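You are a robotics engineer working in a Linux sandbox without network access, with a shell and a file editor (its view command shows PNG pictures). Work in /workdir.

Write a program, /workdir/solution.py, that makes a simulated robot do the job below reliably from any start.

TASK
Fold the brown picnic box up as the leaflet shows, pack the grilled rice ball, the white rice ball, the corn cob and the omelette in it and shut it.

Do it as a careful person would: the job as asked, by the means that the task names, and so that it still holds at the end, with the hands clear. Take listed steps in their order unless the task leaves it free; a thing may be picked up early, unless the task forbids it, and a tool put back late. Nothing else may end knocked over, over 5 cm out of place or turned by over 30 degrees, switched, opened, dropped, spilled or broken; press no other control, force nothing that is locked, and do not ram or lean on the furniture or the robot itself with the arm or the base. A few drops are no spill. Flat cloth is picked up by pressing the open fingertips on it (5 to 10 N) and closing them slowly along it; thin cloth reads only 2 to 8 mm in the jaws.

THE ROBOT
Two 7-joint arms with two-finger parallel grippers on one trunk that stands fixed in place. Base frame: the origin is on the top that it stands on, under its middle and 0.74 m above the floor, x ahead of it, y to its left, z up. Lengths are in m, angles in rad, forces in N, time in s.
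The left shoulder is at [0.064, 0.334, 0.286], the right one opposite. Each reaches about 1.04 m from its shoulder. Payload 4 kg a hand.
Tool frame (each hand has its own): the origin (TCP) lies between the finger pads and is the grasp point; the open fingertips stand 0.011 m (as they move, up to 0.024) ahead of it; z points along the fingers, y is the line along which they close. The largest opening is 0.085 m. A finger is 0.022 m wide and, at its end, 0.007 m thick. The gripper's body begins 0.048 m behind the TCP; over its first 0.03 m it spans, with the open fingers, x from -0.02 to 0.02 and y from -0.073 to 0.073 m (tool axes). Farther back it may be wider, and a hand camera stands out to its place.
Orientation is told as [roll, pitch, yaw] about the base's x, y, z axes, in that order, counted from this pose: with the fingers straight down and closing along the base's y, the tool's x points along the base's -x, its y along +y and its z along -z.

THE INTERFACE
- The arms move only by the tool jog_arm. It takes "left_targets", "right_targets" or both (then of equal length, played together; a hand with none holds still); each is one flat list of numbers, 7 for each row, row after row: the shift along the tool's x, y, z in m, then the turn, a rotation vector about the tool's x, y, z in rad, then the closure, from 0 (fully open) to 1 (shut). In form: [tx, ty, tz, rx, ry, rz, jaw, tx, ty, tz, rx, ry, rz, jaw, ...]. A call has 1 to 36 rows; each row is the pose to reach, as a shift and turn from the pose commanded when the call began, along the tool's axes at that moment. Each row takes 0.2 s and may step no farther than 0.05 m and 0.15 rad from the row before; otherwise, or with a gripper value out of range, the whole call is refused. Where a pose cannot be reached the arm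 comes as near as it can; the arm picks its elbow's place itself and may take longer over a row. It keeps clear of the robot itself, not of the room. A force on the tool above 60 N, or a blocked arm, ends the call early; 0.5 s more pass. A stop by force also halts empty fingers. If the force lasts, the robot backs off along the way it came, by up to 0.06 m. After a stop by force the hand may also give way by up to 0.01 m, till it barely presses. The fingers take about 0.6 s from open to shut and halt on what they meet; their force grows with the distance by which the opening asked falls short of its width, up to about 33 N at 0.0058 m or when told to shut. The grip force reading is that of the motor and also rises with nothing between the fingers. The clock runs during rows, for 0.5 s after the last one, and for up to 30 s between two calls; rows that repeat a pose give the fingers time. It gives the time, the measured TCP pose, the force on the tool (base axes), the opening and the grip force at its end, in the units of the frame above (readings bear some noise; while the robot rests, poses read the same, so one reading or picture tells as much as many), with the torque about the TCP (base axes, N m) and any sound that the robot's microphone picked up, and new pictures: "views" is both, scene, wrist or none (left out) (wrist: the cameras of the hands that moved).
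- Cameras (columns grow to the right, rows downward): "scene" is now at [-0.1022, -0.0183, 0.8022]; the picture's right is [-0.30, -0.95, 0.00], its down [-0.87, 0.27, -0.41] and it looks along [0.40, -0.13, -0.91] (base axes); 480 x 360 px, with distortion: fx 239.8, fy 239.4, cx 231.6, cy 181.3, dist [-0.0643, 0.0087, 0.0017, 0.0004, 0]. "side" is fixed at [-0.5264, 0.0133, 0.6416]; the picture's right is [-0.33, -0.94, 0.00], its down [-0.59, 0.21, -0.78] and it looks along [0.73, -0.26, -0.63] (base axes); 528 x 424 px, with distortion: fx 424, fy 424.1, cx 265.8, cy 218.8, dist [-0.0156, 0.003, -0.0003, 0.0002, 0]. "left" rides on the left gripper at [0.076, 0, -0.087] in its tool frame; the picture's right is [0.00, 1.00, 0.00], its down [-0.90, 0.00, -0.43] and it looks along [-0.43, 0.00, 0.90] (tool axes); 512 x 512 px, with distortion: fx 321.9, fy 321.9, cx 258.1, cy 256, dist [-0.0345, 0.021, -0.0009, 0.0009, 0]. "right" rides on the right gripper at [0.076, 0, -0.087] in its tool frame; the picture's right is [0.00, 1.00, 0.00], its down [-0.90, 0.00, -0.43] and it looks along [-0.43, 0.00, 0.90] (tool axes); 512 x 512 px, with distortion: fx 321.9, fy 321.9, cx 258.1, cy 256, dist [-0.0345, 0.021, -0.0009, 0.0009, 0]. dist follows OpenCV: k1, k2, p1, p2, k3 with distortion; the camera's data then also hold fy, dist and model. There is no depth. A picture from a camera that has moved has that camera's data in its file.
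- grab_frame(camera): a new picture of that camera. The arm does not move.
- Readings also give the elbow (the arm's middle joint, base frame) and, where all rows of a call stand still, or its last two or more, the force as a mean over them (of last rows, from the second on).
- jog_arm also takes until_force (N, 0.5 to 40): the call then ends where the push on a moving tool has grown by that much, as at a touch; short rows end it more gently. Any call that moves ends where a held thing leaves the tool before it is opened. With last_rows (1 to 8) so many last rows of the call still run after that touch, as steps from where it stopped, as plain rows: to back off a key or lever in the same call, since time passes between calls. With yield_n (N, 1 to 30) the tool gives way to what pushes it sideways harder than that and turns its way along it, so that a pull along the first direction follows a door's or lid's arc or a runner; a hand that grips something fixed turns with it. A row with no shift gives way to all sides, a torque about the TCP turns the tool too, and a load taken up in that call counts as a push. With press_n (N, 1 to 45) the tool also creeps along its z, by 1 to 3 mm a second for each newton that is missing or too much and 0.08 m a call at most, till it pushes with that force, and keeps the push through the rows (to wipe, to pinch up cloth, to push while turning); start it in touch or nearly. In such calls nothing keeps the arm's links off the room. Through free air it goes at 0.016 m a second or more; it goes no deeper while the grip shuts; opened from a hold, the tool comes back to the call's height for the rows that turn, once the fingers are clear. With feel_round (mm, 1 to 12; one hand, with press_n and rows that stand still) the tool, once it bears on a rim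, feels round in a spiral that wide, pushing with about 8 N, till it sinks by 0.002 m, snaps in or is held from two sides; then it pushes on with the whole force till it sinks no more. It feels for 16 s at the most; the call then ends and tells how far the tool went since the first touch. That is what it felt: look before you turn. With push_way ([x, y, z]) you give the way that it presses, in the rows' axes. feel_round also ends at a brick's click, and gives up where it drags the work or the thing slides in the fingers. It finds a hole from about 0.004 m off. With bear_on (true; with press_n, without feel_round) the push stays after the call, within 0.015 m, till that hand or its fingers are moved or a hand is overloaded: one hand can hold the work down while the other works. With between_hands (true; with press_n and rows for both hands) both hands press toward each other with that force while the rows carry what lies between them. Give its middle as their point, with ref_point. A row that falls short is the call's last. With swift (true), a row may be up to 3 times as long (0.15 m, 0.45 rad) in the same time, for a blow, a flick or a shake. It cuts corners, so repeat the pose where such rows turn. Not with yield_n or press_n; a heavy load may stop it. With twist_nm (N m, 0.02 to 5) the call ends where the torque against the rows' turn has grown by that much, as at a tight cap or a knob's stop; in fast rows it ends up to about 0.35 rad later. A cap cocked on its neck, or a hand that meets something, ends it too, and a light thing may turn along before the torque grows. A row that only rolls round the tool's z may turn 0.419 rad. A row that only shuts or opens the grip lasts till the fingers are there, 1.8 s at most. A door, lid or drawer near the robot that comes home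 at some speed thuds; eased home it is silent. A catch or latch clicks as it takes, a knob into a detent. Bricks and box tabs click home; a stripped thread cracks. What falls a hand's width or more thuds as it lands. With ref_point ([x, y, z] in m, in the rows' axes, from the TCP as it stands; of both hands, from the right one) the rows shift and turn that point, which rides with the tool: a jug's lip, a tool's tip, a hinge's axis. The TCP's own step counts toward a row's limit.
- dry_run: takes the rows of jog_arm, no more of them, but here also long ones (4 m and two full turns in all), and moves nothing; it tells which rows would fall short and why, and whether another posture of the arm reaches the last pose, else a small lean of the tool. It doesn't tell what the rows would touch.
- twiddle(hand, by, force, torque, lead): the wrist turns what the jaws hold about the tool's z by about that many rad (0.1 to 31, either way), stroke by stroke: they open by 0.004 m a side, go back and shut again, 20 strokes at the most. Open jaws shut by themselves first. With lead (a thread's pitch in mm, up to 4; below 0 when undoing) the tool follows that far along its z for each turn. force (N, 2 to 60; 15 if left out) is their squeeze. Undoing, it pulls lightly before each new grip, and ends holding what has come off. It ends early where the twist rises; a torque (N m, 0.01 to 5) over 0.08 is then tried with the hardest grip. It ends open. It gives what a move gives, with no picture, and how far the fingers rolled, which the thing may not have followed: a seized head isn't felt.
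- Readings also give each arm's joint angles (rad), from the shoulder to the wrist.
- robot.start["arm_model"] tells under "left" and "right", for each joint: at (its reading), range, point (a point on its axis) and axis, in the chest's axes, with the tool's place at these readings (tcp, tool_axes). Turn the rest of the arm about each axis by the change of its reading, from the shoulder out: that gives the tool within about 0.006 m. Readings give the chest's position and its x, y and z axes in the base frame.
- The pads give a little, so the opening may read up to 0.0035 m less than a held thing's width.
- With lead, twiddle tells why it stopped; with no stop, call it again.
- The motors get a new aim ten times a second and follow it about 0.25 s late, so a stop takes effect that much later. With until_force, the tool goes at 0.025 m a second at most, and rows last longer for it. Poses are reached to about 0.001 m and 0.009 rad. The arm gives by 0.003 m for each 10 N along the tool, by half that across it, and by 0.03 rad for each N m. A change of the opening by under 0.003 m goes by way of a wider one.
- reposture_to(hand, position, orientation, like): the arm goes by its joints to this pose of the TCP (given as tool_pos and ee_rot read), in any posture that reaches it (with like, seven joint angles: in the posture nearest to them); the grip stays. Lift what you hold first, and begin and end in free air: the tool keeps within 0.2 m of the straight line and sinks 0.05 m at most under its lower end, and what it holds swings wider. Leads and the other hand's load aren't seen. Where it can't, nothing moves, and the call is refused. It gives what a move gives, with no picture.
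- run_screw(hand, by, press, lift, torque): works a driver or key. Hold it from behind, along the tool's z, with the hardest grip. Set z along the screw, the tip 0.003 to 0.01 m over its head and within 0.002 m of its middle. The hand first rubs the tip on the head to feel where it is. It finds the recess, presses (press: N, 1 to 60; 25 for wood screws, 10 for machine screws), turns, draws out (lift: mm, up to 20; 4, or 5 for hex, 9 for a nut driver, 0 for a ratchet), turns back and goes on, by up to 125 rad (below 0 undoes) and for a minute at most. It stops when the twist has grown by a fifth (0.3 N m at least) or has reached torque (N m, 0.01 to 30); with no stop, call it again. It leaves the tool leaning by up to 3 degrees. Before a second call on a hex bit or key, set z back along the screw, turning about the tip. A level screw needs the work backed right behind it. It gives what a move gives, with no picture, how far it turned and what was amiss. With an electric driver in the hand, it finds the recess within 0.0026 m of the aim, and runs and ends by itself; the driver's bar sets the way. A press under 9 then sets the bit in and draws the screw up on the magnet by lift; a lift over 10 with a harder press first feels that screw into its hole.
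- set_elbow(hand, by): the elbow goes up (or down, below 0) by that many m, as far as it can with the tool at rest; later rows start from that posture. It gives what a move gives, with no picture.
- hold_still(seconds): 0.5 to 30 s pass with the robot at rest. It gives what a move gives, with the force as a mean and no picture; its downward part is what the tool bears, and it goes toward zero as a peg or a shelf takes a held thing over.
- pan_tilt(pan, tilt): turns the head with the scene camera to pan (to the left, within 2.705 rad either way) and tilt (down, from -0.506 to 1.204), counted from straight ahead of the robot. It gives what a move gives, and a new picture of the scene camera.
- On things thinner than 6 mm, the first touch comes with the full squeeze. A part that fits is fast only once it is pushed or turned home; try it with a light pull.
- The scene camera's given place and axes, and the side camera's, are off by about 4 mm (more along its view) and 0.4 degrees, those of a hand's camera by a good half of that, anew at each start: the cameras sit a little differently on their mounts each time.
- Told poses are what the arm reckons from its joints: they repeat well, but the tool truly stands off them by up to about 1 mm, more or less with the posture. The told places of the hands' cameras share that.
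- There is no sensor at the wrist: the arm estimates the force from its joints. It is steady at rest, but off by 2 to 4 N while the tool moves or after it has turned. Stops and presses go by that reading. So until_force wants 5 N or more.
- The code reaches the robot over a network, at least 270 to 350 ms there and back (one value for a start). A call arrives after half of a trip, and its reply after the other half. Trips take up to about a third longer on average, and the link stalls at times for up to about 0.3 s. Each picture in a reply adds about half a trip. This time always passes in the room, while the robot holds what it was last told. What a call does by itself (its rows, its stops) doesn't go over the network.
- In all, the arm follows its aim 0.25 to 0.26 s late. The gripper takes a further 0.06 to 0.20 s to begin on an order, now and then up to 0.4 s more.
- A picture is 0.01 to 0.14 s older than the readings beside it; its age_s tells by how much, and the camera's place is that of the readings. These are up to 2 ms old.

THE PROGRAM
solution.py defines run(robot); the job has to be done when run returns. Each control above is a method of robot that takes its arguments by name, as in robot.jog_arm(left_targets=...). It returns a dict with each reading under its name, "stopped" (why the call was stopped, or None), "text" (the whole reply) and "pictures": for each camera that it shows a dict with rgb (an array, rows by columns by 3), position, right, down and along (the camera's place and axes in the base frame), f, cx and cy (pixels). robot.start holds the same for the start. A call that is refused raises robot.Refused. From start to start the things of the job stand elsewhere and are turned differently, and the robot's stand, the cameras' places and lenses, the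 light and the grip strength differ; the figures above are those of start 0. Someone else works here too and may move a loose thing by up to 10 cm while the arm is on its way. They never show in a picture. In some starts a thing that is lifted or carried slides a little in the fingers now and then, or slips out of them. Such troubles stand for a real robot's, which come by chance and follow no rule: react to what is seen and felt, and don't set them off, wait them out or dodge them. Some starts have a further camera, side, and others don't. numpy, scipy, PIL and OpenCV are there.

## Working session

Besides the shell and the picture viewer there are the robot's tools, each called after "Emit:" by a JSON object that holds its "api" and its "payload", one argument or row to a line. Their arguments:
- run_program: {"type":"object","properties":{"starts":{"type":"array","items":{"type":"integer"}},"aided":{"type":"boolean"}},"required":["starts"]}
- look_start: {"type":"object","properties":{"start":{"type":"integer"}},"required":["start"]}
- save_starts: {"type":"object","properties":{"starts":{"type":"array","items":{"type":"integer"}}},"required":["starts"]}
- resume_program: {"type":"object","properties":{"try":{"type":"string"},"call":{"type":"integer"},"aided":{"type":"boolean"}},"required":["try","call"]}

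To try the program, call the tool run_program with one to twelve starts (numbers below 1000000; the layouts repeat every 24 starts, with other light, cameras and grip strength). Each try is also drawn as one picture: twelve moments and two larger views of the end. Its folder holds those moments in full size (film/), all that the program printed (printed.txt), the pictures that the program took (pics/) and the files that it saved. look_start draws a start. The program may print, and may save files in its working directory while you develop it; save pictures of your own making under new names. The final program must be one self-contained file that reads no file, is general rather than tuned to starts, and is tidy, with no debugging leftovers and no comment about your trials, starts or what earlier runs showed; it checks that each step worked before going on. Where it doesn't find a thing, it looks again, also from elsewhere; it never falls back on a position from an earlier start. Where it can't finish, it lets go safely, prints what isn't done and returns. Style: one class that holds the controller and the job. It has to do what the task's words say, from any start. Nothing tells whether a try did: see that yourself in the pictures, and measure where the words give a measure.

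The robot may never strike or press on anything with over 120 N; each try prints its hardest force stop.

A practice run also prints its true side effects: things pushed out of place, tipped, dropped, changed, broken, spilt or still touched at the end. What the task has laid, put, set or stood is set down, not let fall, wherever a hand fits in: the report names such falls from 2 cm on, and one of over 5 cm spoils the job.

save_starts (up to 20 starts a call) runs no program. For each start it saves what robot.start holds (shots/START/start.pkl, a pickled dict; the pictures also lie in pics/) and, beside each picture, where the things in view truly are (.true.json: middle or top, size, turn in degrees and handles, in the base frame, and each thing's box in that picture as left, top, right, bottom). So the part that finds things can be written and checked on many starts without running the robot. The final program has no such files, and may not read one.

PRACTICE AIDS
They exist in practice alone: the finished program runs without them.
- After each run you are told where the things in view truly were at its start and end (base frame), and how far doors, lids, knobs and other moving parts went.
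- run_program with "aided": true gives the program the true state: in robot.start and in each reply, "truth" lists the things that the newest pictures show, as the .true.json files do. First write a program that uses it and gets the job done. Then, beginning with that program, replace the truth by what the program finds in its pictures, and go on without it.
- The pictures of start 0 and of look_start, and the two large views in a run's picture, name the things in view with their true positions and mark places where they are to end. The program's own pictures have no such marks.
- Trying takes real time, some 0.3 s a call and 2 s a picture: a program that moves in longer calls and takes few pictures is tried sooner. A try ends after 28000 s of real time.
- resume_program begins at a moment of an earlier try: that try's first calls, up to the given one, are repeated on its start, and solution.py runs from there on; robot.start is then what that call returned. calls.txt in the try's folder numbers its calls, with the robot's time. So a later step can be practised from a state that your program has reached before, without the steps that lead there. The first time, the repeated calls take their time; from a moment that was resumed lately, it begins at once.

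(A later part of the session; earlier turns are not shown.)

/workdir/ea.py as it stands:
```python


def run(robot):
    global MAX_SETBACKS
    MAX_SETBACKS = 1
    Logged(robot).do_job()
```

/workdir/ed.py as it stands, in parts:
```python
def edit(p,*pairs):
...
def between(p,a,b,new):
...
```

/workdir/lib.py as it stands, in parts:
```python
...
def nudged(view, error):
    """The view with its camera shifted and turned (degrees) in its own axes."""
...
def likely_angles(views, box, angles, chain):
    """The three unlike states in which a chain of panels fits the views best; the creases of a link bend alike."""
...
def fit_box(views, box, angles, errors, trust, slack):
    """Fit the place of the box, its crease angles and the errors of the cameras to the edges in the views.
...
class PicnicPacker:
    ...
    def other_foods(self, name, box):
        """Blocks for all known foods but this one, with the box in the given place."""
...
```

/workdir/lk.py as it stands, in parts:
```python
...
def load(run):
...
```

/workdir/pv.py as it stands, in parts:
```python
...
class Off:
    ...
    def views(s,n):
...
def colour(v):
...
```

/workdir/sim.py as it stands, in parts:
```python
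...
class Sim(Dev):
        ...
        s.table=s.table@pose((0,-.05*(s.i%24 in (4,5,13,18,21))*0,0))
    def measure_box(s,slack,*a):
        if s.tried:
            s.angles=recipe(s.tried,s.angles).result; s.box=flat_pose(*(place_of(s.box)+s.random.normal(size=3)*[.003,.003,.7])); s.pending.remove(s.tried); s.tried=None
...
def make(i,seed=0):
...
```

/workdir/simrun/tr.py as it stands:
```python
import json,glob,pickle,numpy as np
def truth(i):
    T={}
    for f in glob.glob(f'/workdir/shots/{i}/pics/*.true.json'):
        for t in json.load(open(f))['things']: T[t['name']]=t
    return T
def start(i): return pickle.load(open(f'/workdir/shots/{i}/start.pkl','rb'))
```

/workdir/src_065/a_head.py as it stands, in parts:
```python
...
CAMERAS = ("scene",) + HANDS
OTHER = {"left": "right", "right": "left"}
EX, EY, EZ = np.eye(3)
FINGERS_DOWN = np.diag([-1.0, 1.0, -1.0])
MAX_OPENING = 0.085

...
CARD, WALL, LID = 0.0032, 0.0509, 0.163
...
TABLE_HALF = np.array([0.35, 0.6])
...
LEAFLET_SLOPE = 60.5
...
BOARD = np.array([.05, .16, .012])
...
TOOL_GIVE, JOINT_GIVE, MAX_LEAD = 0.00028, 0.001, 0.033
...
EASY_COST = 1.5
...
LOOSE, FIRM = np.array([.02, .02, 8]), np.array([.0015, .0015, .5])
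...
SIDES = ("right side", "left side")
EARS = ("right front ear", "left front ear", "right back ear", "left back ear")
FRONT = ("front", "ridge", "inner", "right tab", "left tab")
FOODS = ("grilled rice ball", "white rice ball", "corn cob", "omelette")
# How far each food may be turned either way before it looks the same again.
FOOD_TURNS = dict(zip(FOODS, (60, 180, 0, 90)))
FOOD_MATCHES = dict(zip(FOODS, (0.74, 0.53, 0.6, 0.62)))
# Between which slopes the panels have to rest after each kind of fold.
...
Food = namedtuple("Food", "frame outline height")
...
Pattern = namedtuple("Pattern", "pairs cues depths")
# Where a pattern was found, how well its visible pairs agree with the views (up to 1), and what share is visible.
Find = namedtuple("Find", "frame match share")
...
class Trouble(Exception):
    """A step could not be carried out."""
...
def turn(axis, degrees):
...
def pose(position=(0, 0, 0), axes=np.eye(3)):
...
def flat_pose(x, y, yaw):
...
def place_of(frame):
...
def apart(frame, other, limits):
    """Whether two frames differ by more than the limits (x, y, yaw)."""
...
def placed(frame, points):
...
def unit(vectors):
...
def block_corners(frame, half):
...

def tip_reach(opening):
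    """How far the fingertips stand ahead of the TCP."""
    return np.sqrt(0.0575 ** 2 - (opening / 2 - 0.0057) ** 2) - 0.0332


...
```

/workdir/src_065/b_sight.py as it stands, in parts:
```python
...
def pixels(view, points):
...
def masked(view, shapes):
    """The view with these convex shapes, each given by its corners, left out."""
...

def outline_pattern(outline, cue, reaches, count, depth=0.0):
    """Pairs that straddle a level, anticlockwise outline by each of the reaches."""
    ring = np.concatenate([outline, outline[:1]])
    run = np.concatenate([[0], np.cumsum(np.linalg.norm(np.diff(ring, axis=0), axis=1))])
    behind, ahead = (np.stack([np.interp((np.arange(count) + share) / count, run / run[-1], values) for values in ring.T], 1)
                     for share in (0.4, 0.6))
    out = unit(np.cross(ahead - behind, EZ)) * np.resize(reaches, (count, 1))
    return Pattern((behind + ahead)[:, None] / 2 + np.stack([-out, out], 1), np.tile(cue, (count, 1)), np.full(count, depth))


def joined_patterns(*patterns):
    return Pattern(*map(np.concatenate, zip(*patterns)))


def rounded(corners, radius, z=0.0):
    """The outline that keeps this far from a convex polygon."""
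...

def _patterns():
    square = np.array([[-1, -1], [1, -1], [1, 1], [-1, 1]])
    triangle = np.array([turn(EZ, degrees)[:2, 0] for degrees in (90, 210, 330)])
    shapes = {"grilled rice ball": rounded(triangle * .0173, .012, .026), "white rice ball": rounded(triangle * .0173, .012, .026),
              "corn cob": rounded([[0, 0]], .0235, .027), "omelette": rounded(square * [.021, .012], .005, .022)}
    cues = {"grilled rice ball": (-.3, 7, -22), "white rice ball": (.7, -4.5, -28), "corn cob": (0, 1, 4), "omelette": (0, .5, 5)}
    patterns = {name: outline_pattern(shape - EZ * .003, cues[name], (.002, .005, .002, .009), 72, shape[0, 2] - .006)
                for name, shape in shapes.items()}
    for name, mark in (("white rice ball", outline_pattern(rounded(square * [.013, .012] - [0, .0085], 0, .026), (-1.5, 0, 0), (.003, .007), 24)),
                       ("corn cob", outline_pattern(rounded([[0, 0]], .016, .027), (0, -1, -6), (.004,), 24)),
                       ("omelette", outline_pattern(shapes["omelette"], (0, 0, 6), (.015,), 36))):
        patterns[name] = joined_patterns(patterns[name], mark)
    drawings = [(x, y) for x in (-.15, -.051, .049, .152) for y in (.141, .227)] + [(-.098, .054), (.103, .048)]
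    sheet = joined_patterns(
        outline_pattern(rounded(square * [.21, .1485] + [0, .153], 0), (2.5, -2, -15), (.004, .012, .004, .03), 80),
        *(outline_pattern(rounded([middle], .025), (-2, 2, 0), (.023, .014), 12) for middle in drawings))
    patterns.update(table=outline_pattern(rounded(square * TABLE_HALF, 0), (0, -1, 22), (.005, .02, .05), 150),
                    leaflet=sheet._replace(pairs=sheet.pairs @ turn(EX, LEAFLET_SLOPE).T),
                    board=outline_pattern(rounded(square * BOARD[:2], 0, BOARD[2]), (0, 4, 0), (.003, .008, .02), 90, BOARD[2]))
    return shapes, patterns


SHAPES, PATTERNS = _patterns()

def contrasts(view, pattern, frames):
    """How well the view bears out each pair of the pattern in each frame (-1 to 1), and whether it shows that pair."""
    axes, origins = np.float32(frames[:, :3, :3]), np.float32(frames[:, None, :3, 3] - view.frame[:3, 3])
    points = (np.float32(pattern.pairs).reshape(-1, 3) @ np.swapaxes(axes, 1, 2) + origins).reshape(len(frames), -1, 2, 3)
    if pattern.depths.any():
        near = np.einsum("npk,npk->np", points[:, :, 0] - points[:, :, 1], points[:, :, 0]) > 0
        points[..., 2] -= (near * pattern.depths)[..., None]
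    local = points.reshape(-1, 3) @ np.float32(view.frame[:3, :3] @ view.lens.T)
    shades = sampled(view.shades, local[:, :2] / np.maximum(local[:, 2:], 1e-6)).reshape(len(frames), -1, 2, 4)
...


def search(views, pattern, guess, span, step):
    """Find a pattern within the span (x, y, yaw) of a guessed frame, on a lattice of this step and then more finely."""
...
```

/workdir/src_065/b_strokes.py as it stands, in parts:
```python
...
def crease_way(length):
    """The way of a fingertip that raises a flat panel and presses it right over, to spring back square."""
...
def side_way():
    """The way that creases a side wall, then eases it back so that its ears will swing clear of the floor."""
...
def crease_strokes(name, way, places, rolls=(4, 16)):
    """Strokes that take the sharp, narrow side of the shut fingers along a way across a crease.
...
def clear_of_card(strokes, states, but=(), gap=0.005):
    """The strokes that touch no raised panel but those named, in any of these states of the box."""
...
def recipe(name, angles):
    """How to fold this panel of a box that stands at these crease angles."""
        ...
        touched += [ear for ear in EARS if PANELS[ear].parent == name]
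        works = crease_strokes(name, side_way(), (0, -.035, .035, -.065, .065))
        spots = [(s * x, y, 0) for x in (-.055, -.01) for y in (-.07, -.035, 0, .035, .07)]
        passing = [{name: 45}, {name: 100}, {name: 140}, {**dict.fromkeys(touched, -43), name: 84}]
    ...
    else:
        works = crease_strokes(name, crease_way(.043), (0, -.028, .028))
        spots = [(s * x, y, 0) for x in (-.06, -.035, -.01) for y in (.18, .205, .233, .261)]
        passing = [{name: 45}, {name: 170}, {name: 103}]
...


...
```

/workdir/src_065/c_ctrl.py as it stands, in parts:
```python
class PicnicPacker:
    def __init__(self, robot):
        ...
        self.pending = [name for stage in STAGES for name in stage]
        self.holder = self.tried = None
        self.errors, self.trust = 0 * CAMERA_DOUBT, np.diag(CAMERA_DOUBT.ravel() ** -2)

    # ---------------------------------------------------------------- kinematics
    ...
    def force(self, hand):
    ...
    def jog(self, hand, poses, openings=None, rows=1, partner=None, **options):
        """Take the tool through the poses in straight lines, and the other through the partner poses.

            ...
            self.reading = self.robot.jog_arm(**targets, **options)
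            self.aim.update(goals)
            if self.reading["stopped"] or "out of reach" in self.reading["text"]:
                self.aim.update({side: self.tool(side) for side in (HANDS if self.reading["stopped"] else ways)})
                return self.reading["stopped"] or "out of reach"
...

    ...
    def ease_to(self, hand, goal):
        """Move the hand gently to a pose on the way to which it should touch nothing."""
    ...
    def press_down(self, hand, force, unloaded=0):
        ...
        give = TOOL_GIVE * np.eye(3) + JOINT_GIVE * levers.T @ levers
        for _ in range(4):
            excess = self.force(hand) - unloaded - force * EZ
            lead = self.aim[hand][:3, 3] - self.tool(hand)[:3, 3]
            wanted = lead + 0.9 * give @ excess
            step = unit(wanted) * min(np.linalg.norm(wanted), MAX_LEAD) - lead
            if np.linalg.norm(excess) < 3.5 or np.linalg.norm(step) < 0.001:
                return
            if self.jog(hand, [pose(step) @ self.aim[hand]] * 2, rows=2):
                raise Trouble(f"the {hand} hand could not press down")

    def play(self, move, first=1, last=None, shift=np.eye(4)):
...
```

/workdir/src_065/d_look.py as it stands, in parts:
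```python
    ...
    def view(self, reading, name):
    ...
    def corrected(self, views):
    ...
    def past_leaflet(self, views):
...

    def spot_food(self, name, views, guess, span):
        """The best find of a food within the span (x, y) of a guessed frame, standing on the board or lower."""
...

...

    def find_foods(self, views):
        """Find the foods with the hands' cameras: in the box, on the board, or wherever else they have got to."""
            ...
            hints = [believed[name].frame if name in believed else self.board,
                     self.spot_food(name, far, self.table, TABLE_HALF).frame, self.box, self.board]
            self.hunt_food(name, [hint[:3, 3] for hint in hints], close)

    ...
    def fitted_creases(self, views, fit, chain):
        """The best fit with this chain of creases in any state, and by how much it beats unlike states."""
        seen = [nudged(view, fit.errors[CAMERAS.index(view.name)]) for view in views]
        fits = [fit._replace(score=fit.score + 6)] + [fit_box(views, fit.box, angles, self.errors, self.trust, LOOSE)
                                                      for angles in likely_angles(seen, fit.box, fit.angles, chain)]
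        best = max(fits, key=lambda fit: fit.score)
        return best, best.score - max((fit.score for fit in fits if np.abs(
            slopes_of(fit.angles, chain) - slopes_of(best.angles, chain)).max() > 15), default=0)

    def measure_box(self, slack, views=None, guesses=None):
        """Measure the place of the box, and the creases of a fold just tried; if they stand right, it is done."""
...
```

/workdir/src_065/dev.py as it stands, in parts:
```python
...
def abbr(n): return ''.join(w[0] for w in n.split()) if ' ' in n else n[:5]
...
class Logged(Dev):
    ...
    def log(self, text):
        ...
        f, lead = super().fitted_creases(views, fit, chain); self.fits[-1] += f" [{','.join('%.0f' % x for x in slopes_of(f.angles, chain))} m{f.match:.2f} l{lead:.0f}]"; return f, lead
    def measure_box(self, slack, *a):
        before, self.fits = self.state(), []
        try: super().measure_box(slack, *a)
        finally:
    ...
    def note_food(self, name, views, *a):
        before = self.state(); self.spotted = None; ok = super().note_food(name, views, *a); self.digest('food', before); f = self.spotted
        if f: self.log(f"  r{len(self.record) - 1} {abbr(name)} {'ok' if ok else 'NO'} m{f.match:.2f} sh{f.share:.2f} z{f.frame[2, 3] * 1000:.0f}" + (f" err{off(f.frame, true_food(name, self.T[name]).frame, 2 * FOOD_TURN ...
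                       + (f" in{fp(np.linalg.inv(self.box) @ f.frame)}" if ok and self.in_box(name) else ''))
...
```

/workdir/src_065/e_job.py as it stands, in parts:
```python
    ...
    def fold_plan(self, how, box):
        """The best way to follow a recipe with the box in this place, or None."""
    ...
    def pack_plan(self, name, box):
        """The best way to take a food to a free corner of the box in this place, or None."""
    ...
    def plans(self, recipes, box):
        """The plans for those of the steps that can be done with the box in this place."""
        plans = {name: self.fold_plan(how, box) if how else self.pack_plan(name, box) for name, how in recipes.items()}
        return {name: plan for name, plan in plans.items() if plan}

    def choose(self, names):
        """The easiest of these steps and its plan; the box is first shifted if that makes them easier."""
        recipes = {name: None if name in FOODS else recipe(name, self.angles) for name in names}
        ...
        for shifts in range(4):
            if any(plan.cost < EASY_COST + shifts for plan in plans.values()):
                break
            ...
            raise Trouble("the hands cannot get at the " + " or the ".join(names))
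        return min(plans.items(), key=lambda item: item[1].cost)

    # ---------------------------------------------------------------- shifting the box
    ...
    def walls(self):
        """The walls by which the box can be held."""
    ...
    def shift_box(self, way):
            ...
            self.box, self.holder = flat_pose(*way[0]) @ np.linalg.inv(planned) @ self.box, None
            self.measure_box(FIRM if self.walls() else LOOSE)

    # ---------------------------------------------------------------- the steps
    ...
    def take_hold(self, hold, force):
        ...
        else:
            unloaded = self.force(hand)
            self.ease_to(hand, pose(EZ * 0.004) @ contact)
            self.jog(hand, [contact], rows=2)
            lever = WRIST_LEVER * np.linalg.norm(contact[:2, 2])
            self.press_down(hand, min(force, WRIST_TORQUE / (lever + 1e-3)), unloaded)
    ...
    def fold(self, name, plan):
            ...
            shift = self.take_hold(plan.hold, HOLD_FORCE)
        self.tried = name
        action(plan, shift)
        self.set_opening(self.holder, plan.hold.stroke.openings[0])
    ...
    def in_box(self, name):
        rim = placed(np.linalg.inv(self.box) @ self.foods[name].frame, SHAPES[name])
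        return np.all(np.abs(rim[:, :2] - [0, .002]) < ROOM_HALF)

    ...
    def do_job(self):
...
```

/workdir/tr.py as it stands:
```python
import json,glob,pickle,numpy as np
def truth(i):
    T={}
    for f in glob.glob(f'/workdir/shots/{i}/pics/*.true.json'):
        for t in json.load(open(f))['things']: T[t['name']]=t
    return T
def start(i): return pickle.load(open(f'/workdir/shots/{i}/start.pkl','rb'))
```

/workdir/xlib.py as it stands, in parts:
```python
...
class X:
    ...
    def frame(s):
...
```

```bash
cd /workdir && python3 - <<'E'
from ed import *
edit('src/c_ctrl.py',("        self.holder = self.tried = None\n","        self.holder = self.tried = None\n        self.clicks = 0\n"),
("            self.aim.update(goals)\n","            self.aim.update(goals)\n            self.clicks += str(self.reading.get(\"heard\")).count(\"click\")\n"),
('''        for _ in range(4):
            excess =''','''        limit = MAX_LEAD
        for _ in range(4):
            excess ='''),
("min(np.linalg.norm(wanted), MAX_LEAD)","min(np.linalg.norm(wanted), limit)"),
('''            if self.jog(hand, [pose(step) @ self.aim[hand]] * 2, rows=2):
                raise Trouble(f"the {hand} hand could not press down")
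''','''            stopped = self.jog(hand, [pose(step) @ self.aim[hand]] * 2, rows=2)
            if stopped and "blocked" not in stopped:
                raise Trouble(f"the {hand} hand could not press down")
            limit *= 0.75 if stopped else 1
'''))
edit('src/d_look.py',('''        """The best fit with this chain of creases in any state, and by how much it beats unlike states."""
        seen = [nudged(view, fit.errors[CAMERAS.index(view.name)]) for view in views]
        fits = [fit._replace(score=fit.score + 6)] + [fit_box(views, fit.box, angles, self.errors, self.trust, LOOSE)
                                                      for angles in likely_angles(seen, fit.box, fit.angles, chain)]
''','''        """The best fit with this chain of creases in any state, and by how much it beats unlike states.

        The expected state is favoured, the more so if tabs were heard to click home.
        """
        seen = [nudged(view, fit.errors[CAMERAS.index(view.name)]) for view in views]
        fits = [fit._replace(score=fit.score + 6 + 20 * self.clicks)]
        fits += [fit_box(views, fit.box, angles, self.errors, self.trust, LOOSE)
                 for angles in likely_angles(seen, fit.box, fit.angles, chain)]
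'''))
edit('src/e_job.py',('''            unloaded = self.force(hand)
            self.ease_to(hand, pose(EZ * 0.004) @ contact)
''','''            self.ease_to(hand, pose(EZ * 0.004) @ contact)
            unloaded = self.force(hand)
'''),
("        self.tried = name\n","        self.tried, self.clicks = name, 0\n"),
("            self.measure_box(FIRM if self.walls() else LOOSE)\n","            self.measure_box(FIRM if self.walls() else LOOSE, guesses=[self.box, planned])\n"),
('''        """The plans for those of the steps that can be done with the box in this place."""
        plans = {name: self.fold_plan(how, box) if how else self.pack_plan(name, box) for name, how in recipes.items()}
        return {name: plan for name, plan in plans.items() if plan}
''','''        """The plans for those of the steps that can be done with the box in this place; foods go in their order."""
        plans = {}
        for name, how in recipes.items():
            plan = self.fold_plan(how, box) if how else self.pack_plan(name, box)
            if plan:
                plans[name] = plan
            elif name in FOODS:
                break
        return plans
'''),
('''            if any(plan.cost < EASY_COST + shifts for plan in plans.values()):''','''            if plans and plans[next_step(plans)].cost < EASY_COST + shifts:'''),
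('''        return min(plans.items(), key=lambda item: item[1].cost)
''','''        return next_step(plans), plans[next_step(plans)]
'''),
('"""The easiest of these steps and its plan;','"""The next of these steps and its plan;'))
edit('src/a_head.py',('''def tip_reach(''','''def next_step(plans):
    """The first food or the easiest fold among the planned steps."""
    return min(plans, key=lambda name: FOODS.index(name) if name in FOODS else plans[name].cost)


def tip_reach('''))
edit('src/b_strokes.py',('''        works = crease_strokes(name, side_way(), (0, -.035, .035, -.065, .065))
''','''        # The ears flip up as the wall is pressed flat, so the hand must not lean over them.
        works = [work for work in crease_strokes(name, side_way(), (0, -.035, .035, -.065, .065))
                 if abs(placed(work.poses[1], -EZ * .07)[1]) < .085]
'''),
('''        works = crease_strokes(name, crease_way(.043), (0, -.028, .028))
''','''        works = clear_of_card(crease_strokes(name, crease_way(.043), (0, -.028, .028)), [angles], touched, .012)
'''))
edit('sim.py',("def measure_box(s,slack,*a):","def measure_box(s,slack,*a,**k):"))
edit('src/dev.py',("def measure_box(self, slack, *a):","def measure_box(self, slack, *a, **kw):"),("super().measure_box(slack, *a)","super().measure_box(slack, *a, **kw)"))
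E
./mk ea.py; cat > t26.py <<'E'
from lib import *
A={**dict.fromkeys(SIDES+EARS+FRONT[:3],90)}
for extra in ({},{'flap':103},{'flap':103,'right wing':103}):
    ang={**A,**extra}; W=crease_strokes('left wing',crease_way(.043),(0,-.028,.028))
    print([len(clear_of_card(W,[ang],['left wing'],g)) for g in (-1,.005,.008,.012,.016)])
print(len(recipe('left side',{}).works))
E
export OMP_NUM_THREADS=1 OPENBLAS_NUM_THREADS=1; python3 t26.py
cat > sim2.py <<'E'
"""offline kinematic packing from the states of real runs"""
from sim import *
import glob
for r in sys.argv[1:]:
    i=int(r.split('start')[1])%24; S=pickle.load(open(f'runs/{r}/states.pkl','rb')); st=next(s for k,s in sorted(S.items()) if s['pending'][0] in FOODS)
    t=time.time(); d=make(i); d.__dict__.update(st); d.foods={n:Food(*f) for n,f in d.foods.items()}; d.do_job()
    old=re.findall(r'#\d+ (SHIFT|GRB \S+|WRB \S+|CC \S+|OMELE \S+|LID \S+)',open(f'runs/{r}/log.txt').read().split(' BACK ')[-1])
    print(r,' '.join(d.log),round(time.time()-t),'| was',' '.join(old).replace('SHIFT','>'),flush=True)
E
timeout 560 python3 sim2.py 065_start{28,56,35,16,17,70,31}
```

```text
[84, 84, 84, 80, 80]
[84, 52, 52, 44, 40]
[84, 52, 52, 44, 40]
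108
065_start28 grb:r1.1 > wrb:r0.3 cc:r0.3 omel:r0.3 lid:r1.0 32 | was CC 1.0 GRB 1.3 > WRB 0.4 OMELE 0.6 LID 0.9
065_start56 grb:r0.5 wrb:r0.4 cc:r0.6 omel:r0.6 lid:r1.0 4 | was CC 0.4 GRB 0.4 WRB 0.6 OMELE 0.4 LID 0.9
065_start35 grb:l0.6 wrb:r0.4 cc:r0.4 omel:r0.4 lid:r1.4 6 | was WRB 0.4 OMELE 0.3 CC 0.3 GRB 0.8 > LID 1.7
065_start16 grb:l1.5 wrb:l1.2 cc:l1.3 > omel:r1.5 > lid:l1.1 27 | was WRB 1.1 WRB 0.6 CC 1.2 GRB 1.5 GRB 0.9 > OMELE 0.9 > LID 1.1
065_start17 > grb:r1.4 wrb:r1.0 cc:r1.2 omel:r1.1 > lid:l0.9 53 | was OMELE 1.3 WRB 1.4 > CC 1.0 CC 0.9 GRB 1.2 LID 0.8
065_start70 grb:r0.6 wrb:r0.5 cc:r0.5 omel:r0.6 lid:r0.9 4 | was WRB 0.4 OMELE 0.5 CC 0.6 GRB 0.7 LID 0.9
065_start31 > grb:l2.2 > wrb:l1.7 > cc:l1.7 > omel:l1.4 > lid:l1.1 362 | was > OMELE 1.2 WRB 1.7 > CC 1.8 > GRB 2.5 > LID 1.1
```

```bash
cd /workdir && cat runs/064_start29/printed.txt | cut -c1-330; cat > t27.py <<'E'
from pv import *
O=Off('064_start29'); ims=[]
for n,r in enumerate(O.R):
    name=r['what'][5:]; row=[]
    for v in O.views(n):
        p=pixels(v,np.array(r['T'][name]['centre'])); im=cv2.getRectSubPix(colour(v).astype(np.uint8),(200,200),tuple(map(float,p))); row.append(cv2.resize(im,(300,300)))
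    ims.append(np.vstack(row[:3]))
cv2.imwrite('v/a.png',np.hstack(ims)[...,::-1])
E
python3 t27.py
```

```text
grilled rice ball 0.075 [-0.075 -0.046  0.   ] (array([-0.064, -0.046,  0.021]), {'centre': [0.356, -0.416, 0.021], 'size': [0.055, 0.05, 0.026], 'yaw': 37.0, 'tilt': 90, 'foot_top_z': [-0.015, 0.057]})
white rice ball 0.095 [-0.092 -0.095  0.   ] (array([-0.105, -0.139,  0.013]), {'centre': [0.453, -0.385, 0.013], 'size': [0.055, 0.05, 0.026], 'yaw': -131.0, 'tilt': 180, 'foot_top_z': [0.0, 0.027]})
corn cob 0.07 [-0.069  0.006  0.   ] (array([-0.06 ,  0.014,  0.026]), {'centre': [0.309, -0.453, 0.026], 'size': [0.047, 0.047, 0.027], 'yaw': 38.0, 'tilt': 90, 'foot_top_z': [-0.001, 0.053]})
omelette 0.1 [-0.074 -0.098  0.   ] (array([-0.075, -0.122,  0.026]), {'centre': [0.421, -0.374, 0.026], 'size': [0.052, 0.034, 0.022], 'yaw': -51.0, 'tilt': 90, 'foot_top_z': [0.0, 0.052]})
```

View /workdir/v/a.png

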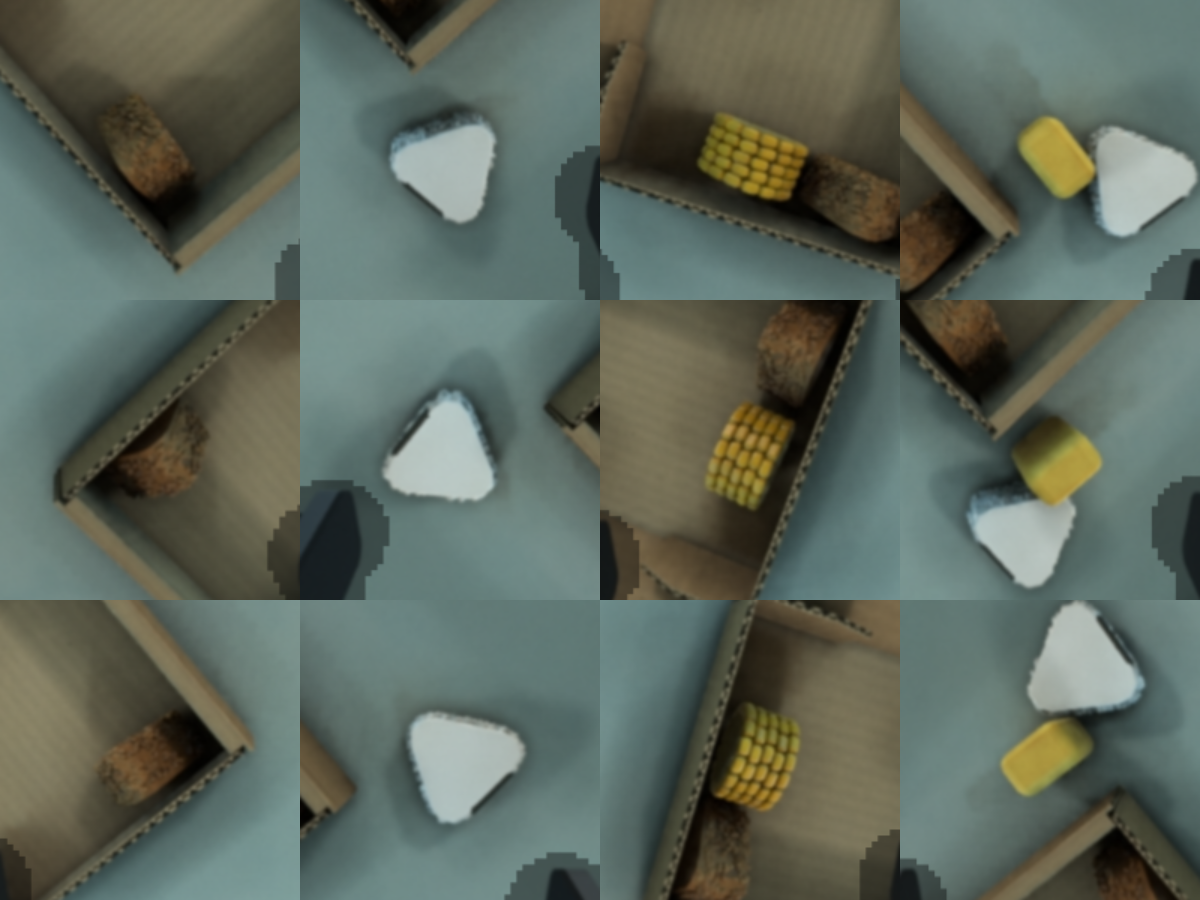

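```bash
cd /workdir && cat > t28.py <<'E'
import glob
from lib import *
for r in sorted(glob.glob('runs/06[135]_*')):
    try: tr={t['n']:t for t in pickle.load(open(r+'/trace.pkl','rb'))}
    except Exception as e: continue
    for n,t in tr.items():
        st=t.get('out',{}).get('stopped') or ''
        if 'left the tool' in st and 'pack' in t['who']:
            h='left' if 'left hand' in st else 'right'; p=np.array(t['out'][h+'_tool_pos'])
            print(r,n,'in box frame',placed(np.linalg.inv(t['box']),p).round(3))
E
python3 t28.py
```

```text
runs/063_start33 528 in box frame [ 0.228 -0.329  0.105]
runs/063_start46 580 in box frame [-0.502  0.031  0.104]
runs/063_start7 530 in box frame [-0.267 -0.098  0.103]
runs/065_start16 493 in box frame [ 0.179 -0.144  0.104]
runs/065_start16 579 in box frame [ 0.306 -0.259  0.104]
runs/065_start23 326 in box frame [-0.075 -0.081  0.103]
```

```bash
cd /workdir && python3 - <<'E'
from ed import *
between('src/b_sight.py','def outline_pattern(','def joined_patterns(','''def outline_pattern(outline, cue, reaches, count, depths=0.0):
    """Pairs that straddle an anticlockwise outline by each of the reaches."""
    ring = np.insert(outline, 3, depths, axis=1)[np.arange(-1, len(outline))]
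    run = np.concatenate([[0], np.cumsum(np.linalg.norm(np.diff(ring[:, :2], axis=0), axis=1))])
    behind, ahead = (np.stack([np.interp((np.arange(count) + share) / count, run / run[-1], values)
                               for values in ring.T], 1) for share in (0.4, 0.6))
    middles, out = (behind + ahead) / 2, unit(np.cross((ahead - behind)[:, :3], EZ)) * np.resize(reaches, (count, 1))
    return Pattern(middles[:, None, :3] + np.stack([-out, out], 1), np.tile(cue, (count, 1)), middles[:, 3])


''')
between('src/b_sight.py','def _patterns(','def contrasts(','''def _food_forms(name):
    """The forms that a food has from above: lying flat, then standing on each kind of edge."""
    triangle = rounded([turn(EZ, degrees)[:2, 0] * .0173 for degrees in (90, 210, 330)], .012, .026)
    omelette = rounded(SQUARE * [.021, .012], .005, .022)
    seaweed, core = rounded(SQUARE * [.013, .012] - [0, .0085], 0, .026), rounded([[0, 0]], .016, .027)
    top, cue, marks, turns = {
        "grilled rice ball": (triangle, (-.3, 7, -22), [], 60),
        "white rice ball": (triangle, (.7, -4.5, -28), [outline_pattern(seaweed, (-1.5, 0, 0), (.003, .007), 24)], 180),
        "corn cob": (rounded([[0, 0]], .0235, .027), (0, 1, 4), [outline_pattern(core, (0, -1, -6), (.004,), 24)], 0),
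        "omelette": (omelette, (0, .5, 5), [outline_pattern(omelette, (0, 0, 6), (.015,), 36)], 90)}[name]
    thickness, reaches = top[0, 2], (.002, .005, .002, .009)
    pattern = joined_patterns(outline_pattern(top - EZ * .003, cue, reaches, 72, thickness - .006), *marks)
    forms = [Form(top[:, :2], thickness, pattern, turns)]
    for quarter in range(2 if top is omelette else 1):
        face = np.roll(top, quarter * len(top) // 4, 0) @ turn(EZ, 90 * quarter).T
        (x, upper), (x_lower, lower) = np.split([face[:, 0], face[:, 1] - face[:, 1].min()] * np.ones((2, 1)), 2, axis=1)
        depths = np.maximum(upper - np.interp(x, x_lower, lower) - .004, 0)
        rim = np.concatenate([np.column_stack([x, 0 * x + s * thickness / 2, upper - .002, depths])[::s] for s in (1, -1)])
        forms.append(Form(rim[:, :2], upper.max(), outline_pattern(rim[:, :3], cue, reaches, 72, rim[:, 3]), 90))
    return forms


def _patterns():
    drawings = [(x, y) for x in (-.15, -.051, .049, .152) for y in (.141, .227)] + [(-.098, .054), (.103, .048)]
    sheet = joined_patterns(
        outline_pattern(rounded(SQUARE * [.21, .1485] + [0, .153], 0), (2.5, -2, -15), (.004, .012, .004, .03), 80),
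        *(outline_pattern(rounded([middle], .025), (-2, 2, 0), (.023, .014), 12) for middle in drawings))
    return {"table": outline_pattern(rounded(SQUARE * TABLE_HALF, 0), (0, -1, 22), (.005, .02, .05), 150),
            "leaflet": sheet._replace(pairs=sheet.pairs @ turn(EX, LEAFLET_SLOPE).T),
            "board": outline_pattern(rounded(SQUARE * BOARD[:2], 0, BOARD[2]), (0, 4, 0), (.003, .008, .02), 90, BOARD[2])}


FORMS, PATTERNS = {name: _food_forms(name) for name in FOODS}, _patterns()


''')
edit('src/a_head.py',('''# How far each food may be turned either way before it looks the same again.
FOOD_TURNS = dict(zip(FOODS, (60, 180, 0, 90)))
''',''),("EX, EY, EZ = np.eye(3)\n","EX, EY, EZ = np.eye(3)\nSQUARE = np.array([[-1, -1], [1, -1], [1, 1], [-1, 1]])\n"),
("# Where a pattern was found,",'''# A form of a food: its outline and height, its pattern, and how far it may turn either way till it looks the same.
Form = namedtuple("Form", "outline height pattern turns")
# Where a pattern was found,'''))
between('src/d_look.py','    def spot_food(','    def find_foods(','''    def spot_form(self, form, views, guess, span):
        """The best find of a form within the span (x, y) of a guessed frame: on the board, in the box or on the table."""
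        for span in (span, (.016, .016)):
            found = search(views, form.pattern, guess, (*span, form.turns), (.008, .008, 20))
            on_board = not apart(self.board, found.frame, (*BOARD[:2], 180))
            in_box = not apart(self.box, found.frame, (.085, .085, 180))
            guess = pose(EZ * (BOARD[2] if on_board else CARD * in_box)) @ flat_pose(*place_of(found.frame))
        return found

    def spot_food(self, name, views, guess, span):
        """The best find of a food and its form there; it is more likely to lie flat than to stand on edge."""
        others = [block_corners(*other) for other in self.other_foods(name, self.box)]
        views = [masked(view, others) for view in self.past_leaflet(self.corrected(views))]
        finds = [(self.spot_form(form, views, guess, span), form) for form in FORMS[name]]
        return max(finds, key=lambda item: item[0].match * item[0].share + 0.05 * (item is finds[0]))

    def note_food(self, name, views, guess, span):
        """Note where a food is if the views show it well, and tell whether they do."""
        if not views:
            return False
        found, form = self.spot_food(name, views, guess, span)
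        rigour = 1 if apart(guess, found.frame, (.006, .006, 180)) else 0.7
        if found.match < rigour * FOOD_MATCHES[name] or found.share < rigour * 0.75:
            return False
        self.foods[name] = Food(found.frame, form.outline, form.height)
        return True

''')
edit('src/d_look.py',("self.spot_food(name, far, self.table, TABLE_HALF).frame","self.spot_food(name, far, self.table, TABLE_HALF)[0].frame"))
edit('src/e_job.py',("        rim = placed(np.linalg.inv(self.box) @ self.foods[name].frame, SHAPES[name])\n",
"        frame, outline, _ = self.foods[name]\n        rim = placed(np.linalg.inv(self.box) @ frame, np.insert(outline, 2, 0, axis=1))\n"))
edit('src/dev.py',("2 * FOOD_TURNS[name]","2 * FORMS[name][0].turns"),("f = self.spotted\n","f, form = self.spotted or (None, None)\n"),("z{f.frame[2, 3] * 1000:.0f}\"","z{f.frame[2, 3] * 1000:.0f} h{form.height * 1000:.0f}\""))
E
./mk ea.py; cat > t29.py <<'E'
from pv import *
import sys
# scores of all forms in single close views (and all together), near the true place
for run,rng in eval(sys.argv[1]):
    O=Off(run); d=O.d; T={}
    for n,r in enumerate(O.R):
        T.update(r['T'])
        if rng is not None and n not in rng or rng is None and r['what']!='food': continue
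        d.__dict__.update(r['after']); V=[v for v in d.past_leaflet(d.corrected(O.views(n))) if v.name!='scene']
        for f in FOODS:
            if f not in r['T']: continue
            t=T[f]; hid=[block_corners(pose(T[g]['centre']),np.array([.02,.02,.012])) for g in FOODS if g in T and g!=f]
            s=''
            for vs in [[v] for v in V]+[V]*(len(V)>1):
                F=[d.spot_form(fm,[masked(v,hid) for v in vs],pose((*t['centre'][:2],0)),(.03,.03)) for fm in FORMS[f]]
                if max(x.share for x in F)>.6: s+=' | '+' '.join(f"{x.match*x.share:.2f}({np.linalg.norm(x.frame[:2,3]-t['centre'][:2])*1000:.0f})" for x in F)
            if s: print(run[-2:],n,abbr(f),t.get('tilt'),f"z{t['centre'][2]*1000:.0f}",s,flush=True)
E
python3 -c "
from lib import *
for n in FOODS: print(n,[(np.ptp(f.outline,axis=0),round(f.height,4),f.pattern.depths.max().round(3)) for f in FORMS[n]])"; python3 t29.py "[('064_start29',range(4))]"
```

```text
grilled rice ball [(array([0.054, 0.05 ]), np.float64(0.026), np.float64(0.02)), (array([0.054, 0.026]), np.float64(0.0499), np.float64(0.046))]
white rice ball [(array([0.054, 0.05 ]), np.float64(0.026), np.float64(0.02)), (array([0.054, 0.026]), np.float64(0.0499), np.float64(0.046))]
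corn cob [(array([0.047, 0.047]), np.float64(0.027), np.float64(0.021)), (array([0.047, 0.027]), np.float64(0.0468), np.float64(0.043))]
omelette [(array([0.052, 0.034]), np.float64(0.022), np.float64(0.016)), (array([0.052, 0.022]), np.float64(0.034), np.float64(0.03)), (array([0.034, 0.022]), np.float64(0.052), np.float64(0.048))]
29 0 grb 90 z21  | 0.69(8) 0.80(3) | 0.77(7) 0.83(3) | 0.78(6) 0.83(2) | 0.66(6) 0.80(3)
29 1 grb 90 z21  | 0.74(7) 0.86(3) | 0.74(5) 0.70(4) | 0.76(13) 0.83(8) | 0.65(25) 0.73(4)
29 1 wrb 180 z13  | 0.66(6) 0.72(5) | 0.61(2) 0.71(5) | 0.68(5) 0.68(6) | 0.64(5) 0.63(5)
29 2 grb 90 z21  | 0.66(9) 0.84(2) | 0.70(10) 0.77(6) | 0.79(2) 0.85(3) | 0.67(2) 0.77(2)
29 2 wrb 180 z13  | 0.26(76) 0.37(73) | 0.65(5) 0.72(5) | 0.28(25) 0.33(6) | 0.63(5) 0.72(5)
29 2 cc 90 z26  | 0.44(4) 0.94(2) | 0.44(8) 0.86(1) | 0.41(1) 0.79(2) | 0.37(3) 0.84(1)
29 3 grb 90 z21  | 0.71(22) 0.83(2) | 0.70(12) 0.77(6) | 0.76(3) 0.78(4) | 0.63(6) 0.77(3)
29 3 wrb 180 z13  | 0.51(4) 0.51(11) | 0.53(4) 0.61(8) | 0.54(2) 0.70(9) | 0.55(6) 0.58(9)
29 3 cc 90 z26  | 0.43(6) 0.92(1) | 0.33(13) 0.61(2) | 0.37(5) 0.80(1)
29 3 omele 90 z26  | 0.46(10) 0.48(9) 0.65(0) | 0.46(8) 0.41(12) 0.58(2) | 0.50(5) 0.58(2) 0.79(1) | 0.43(9) 0.43(2) 0.75(1)
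```

```bash
cd /workdir && python3 - <<'E'
from ed import *
edit('src/b_sight.py',('''    pattern = joined_patterns(outline_pattern(top - EZ * .003, cue, reaches, 72, thickness - .006), *marks)
    forms = [Form(top[:, :2], thickness, pattern, turns)]
''','''    plain = outline_pattern(top - EZ * .003, cue, reaches, 72, thickness - .006)
    forms = [Form(top[:, :2], thickness, joined_patterns(plain, *marks), turns)]
'''))
E
./mk ea.py; cat > t30.py <<'E'
from pv import *
import sys
def sharp(p,k,r):
    m=p.pairs[:72].mean(1,keepdims=True); return Pattern(m+unit(p.pairs[:72]-m)*r,p.cues[:72]*k,p.depths[:72])
OPT=[(1,.003),(.3,.002),(.3,.003),(.3,.005),(.1,.003)]; R=[]
for run,rng in eval(sys.argv[1]):
    O=Off(run); d=O.d; T={}
    for n,r in enumerate(O.R):
        T.update(r['T'])
        if rng is not None and n not in rng or rng is None and r['what']!='food': continue
        d.__dict__.update(r['after']); V=[v for v in d.past_leaflet(d.corrected(O.views(n))) if v.name!='scene']
        for f in FOODS:
            if f not in r['T']: continue
            t=T[f]; hid=[block_corners(pose(T[g]['centre']),np.array([.015,.015,.012])) for g in FOODS if g in T and g!=f]
            for v in V:
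                vs=[masked(v,hid)]; F=[d.spot_form(fm,vs,pose((*t['centre'][:2],0)),(.016,.016)) for fm in FORMS[f]]
                if min(x.share for x in F)<.8: continue
                k=0 if t.get('tilt',0) in (0,180) else len(F)-1; row=[]
                for o in OPT:
                    S=[search(vs,sharp(fm.pattern,*o),x.frame,(.004,.004,10*bool(fm.turns)),(.004,.004,10)).match for fm,x in zip(FORMS[f],F)]
                    row.append(S[k]/max(np.delete(S,k)))
                R.append((f,k,row))
for f in FOODS:
    for st in (False,True):
        a=np.array([r[2] for r in R if r[0]==f and bool(r[1])==st])
        if len(a): print(abbr(f),st,len(a),'min',a.min(0).round(2),'med',np.median(a,0).round(2))
E
python3 t30.py "[('064_start29',range(4)),('065_start16',None),('065_start23',None),('065_start28',None)]"
```

```text
grb False 29 min [1.12 1.41 1.28 1.13 1.34] med [1.25 1.62 1.43 1.23 1.52]
grb True 12 min [0.9  0.94 0.91 0.95 0.98] med [1.14 1.27 1.17 1.09 1.23]
wrb False 34 min [1.   1.23 1.1  0.86 0.88] med [1.29 1.59 1.42 1.24 1.45]
cc False 25 min [1.18 1.38 1.29 1.21 1.28] med [1.58 1.84 1.81 1.61 1.86]
cc True 5 min [1.11 1.12 1.13 1.1  1.14] med [1.49 1.7  1.6  1.45 1.62]
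omele False 21 min [1.   0.97 0.99 0.98 0.99] med [1.19 1.33 1.24 1.06 1.25]
omele True 1 min [1.17 1.22 1.17 1.18 1.17] med [1.17 1.22 1.17 1.18 1.17]
```

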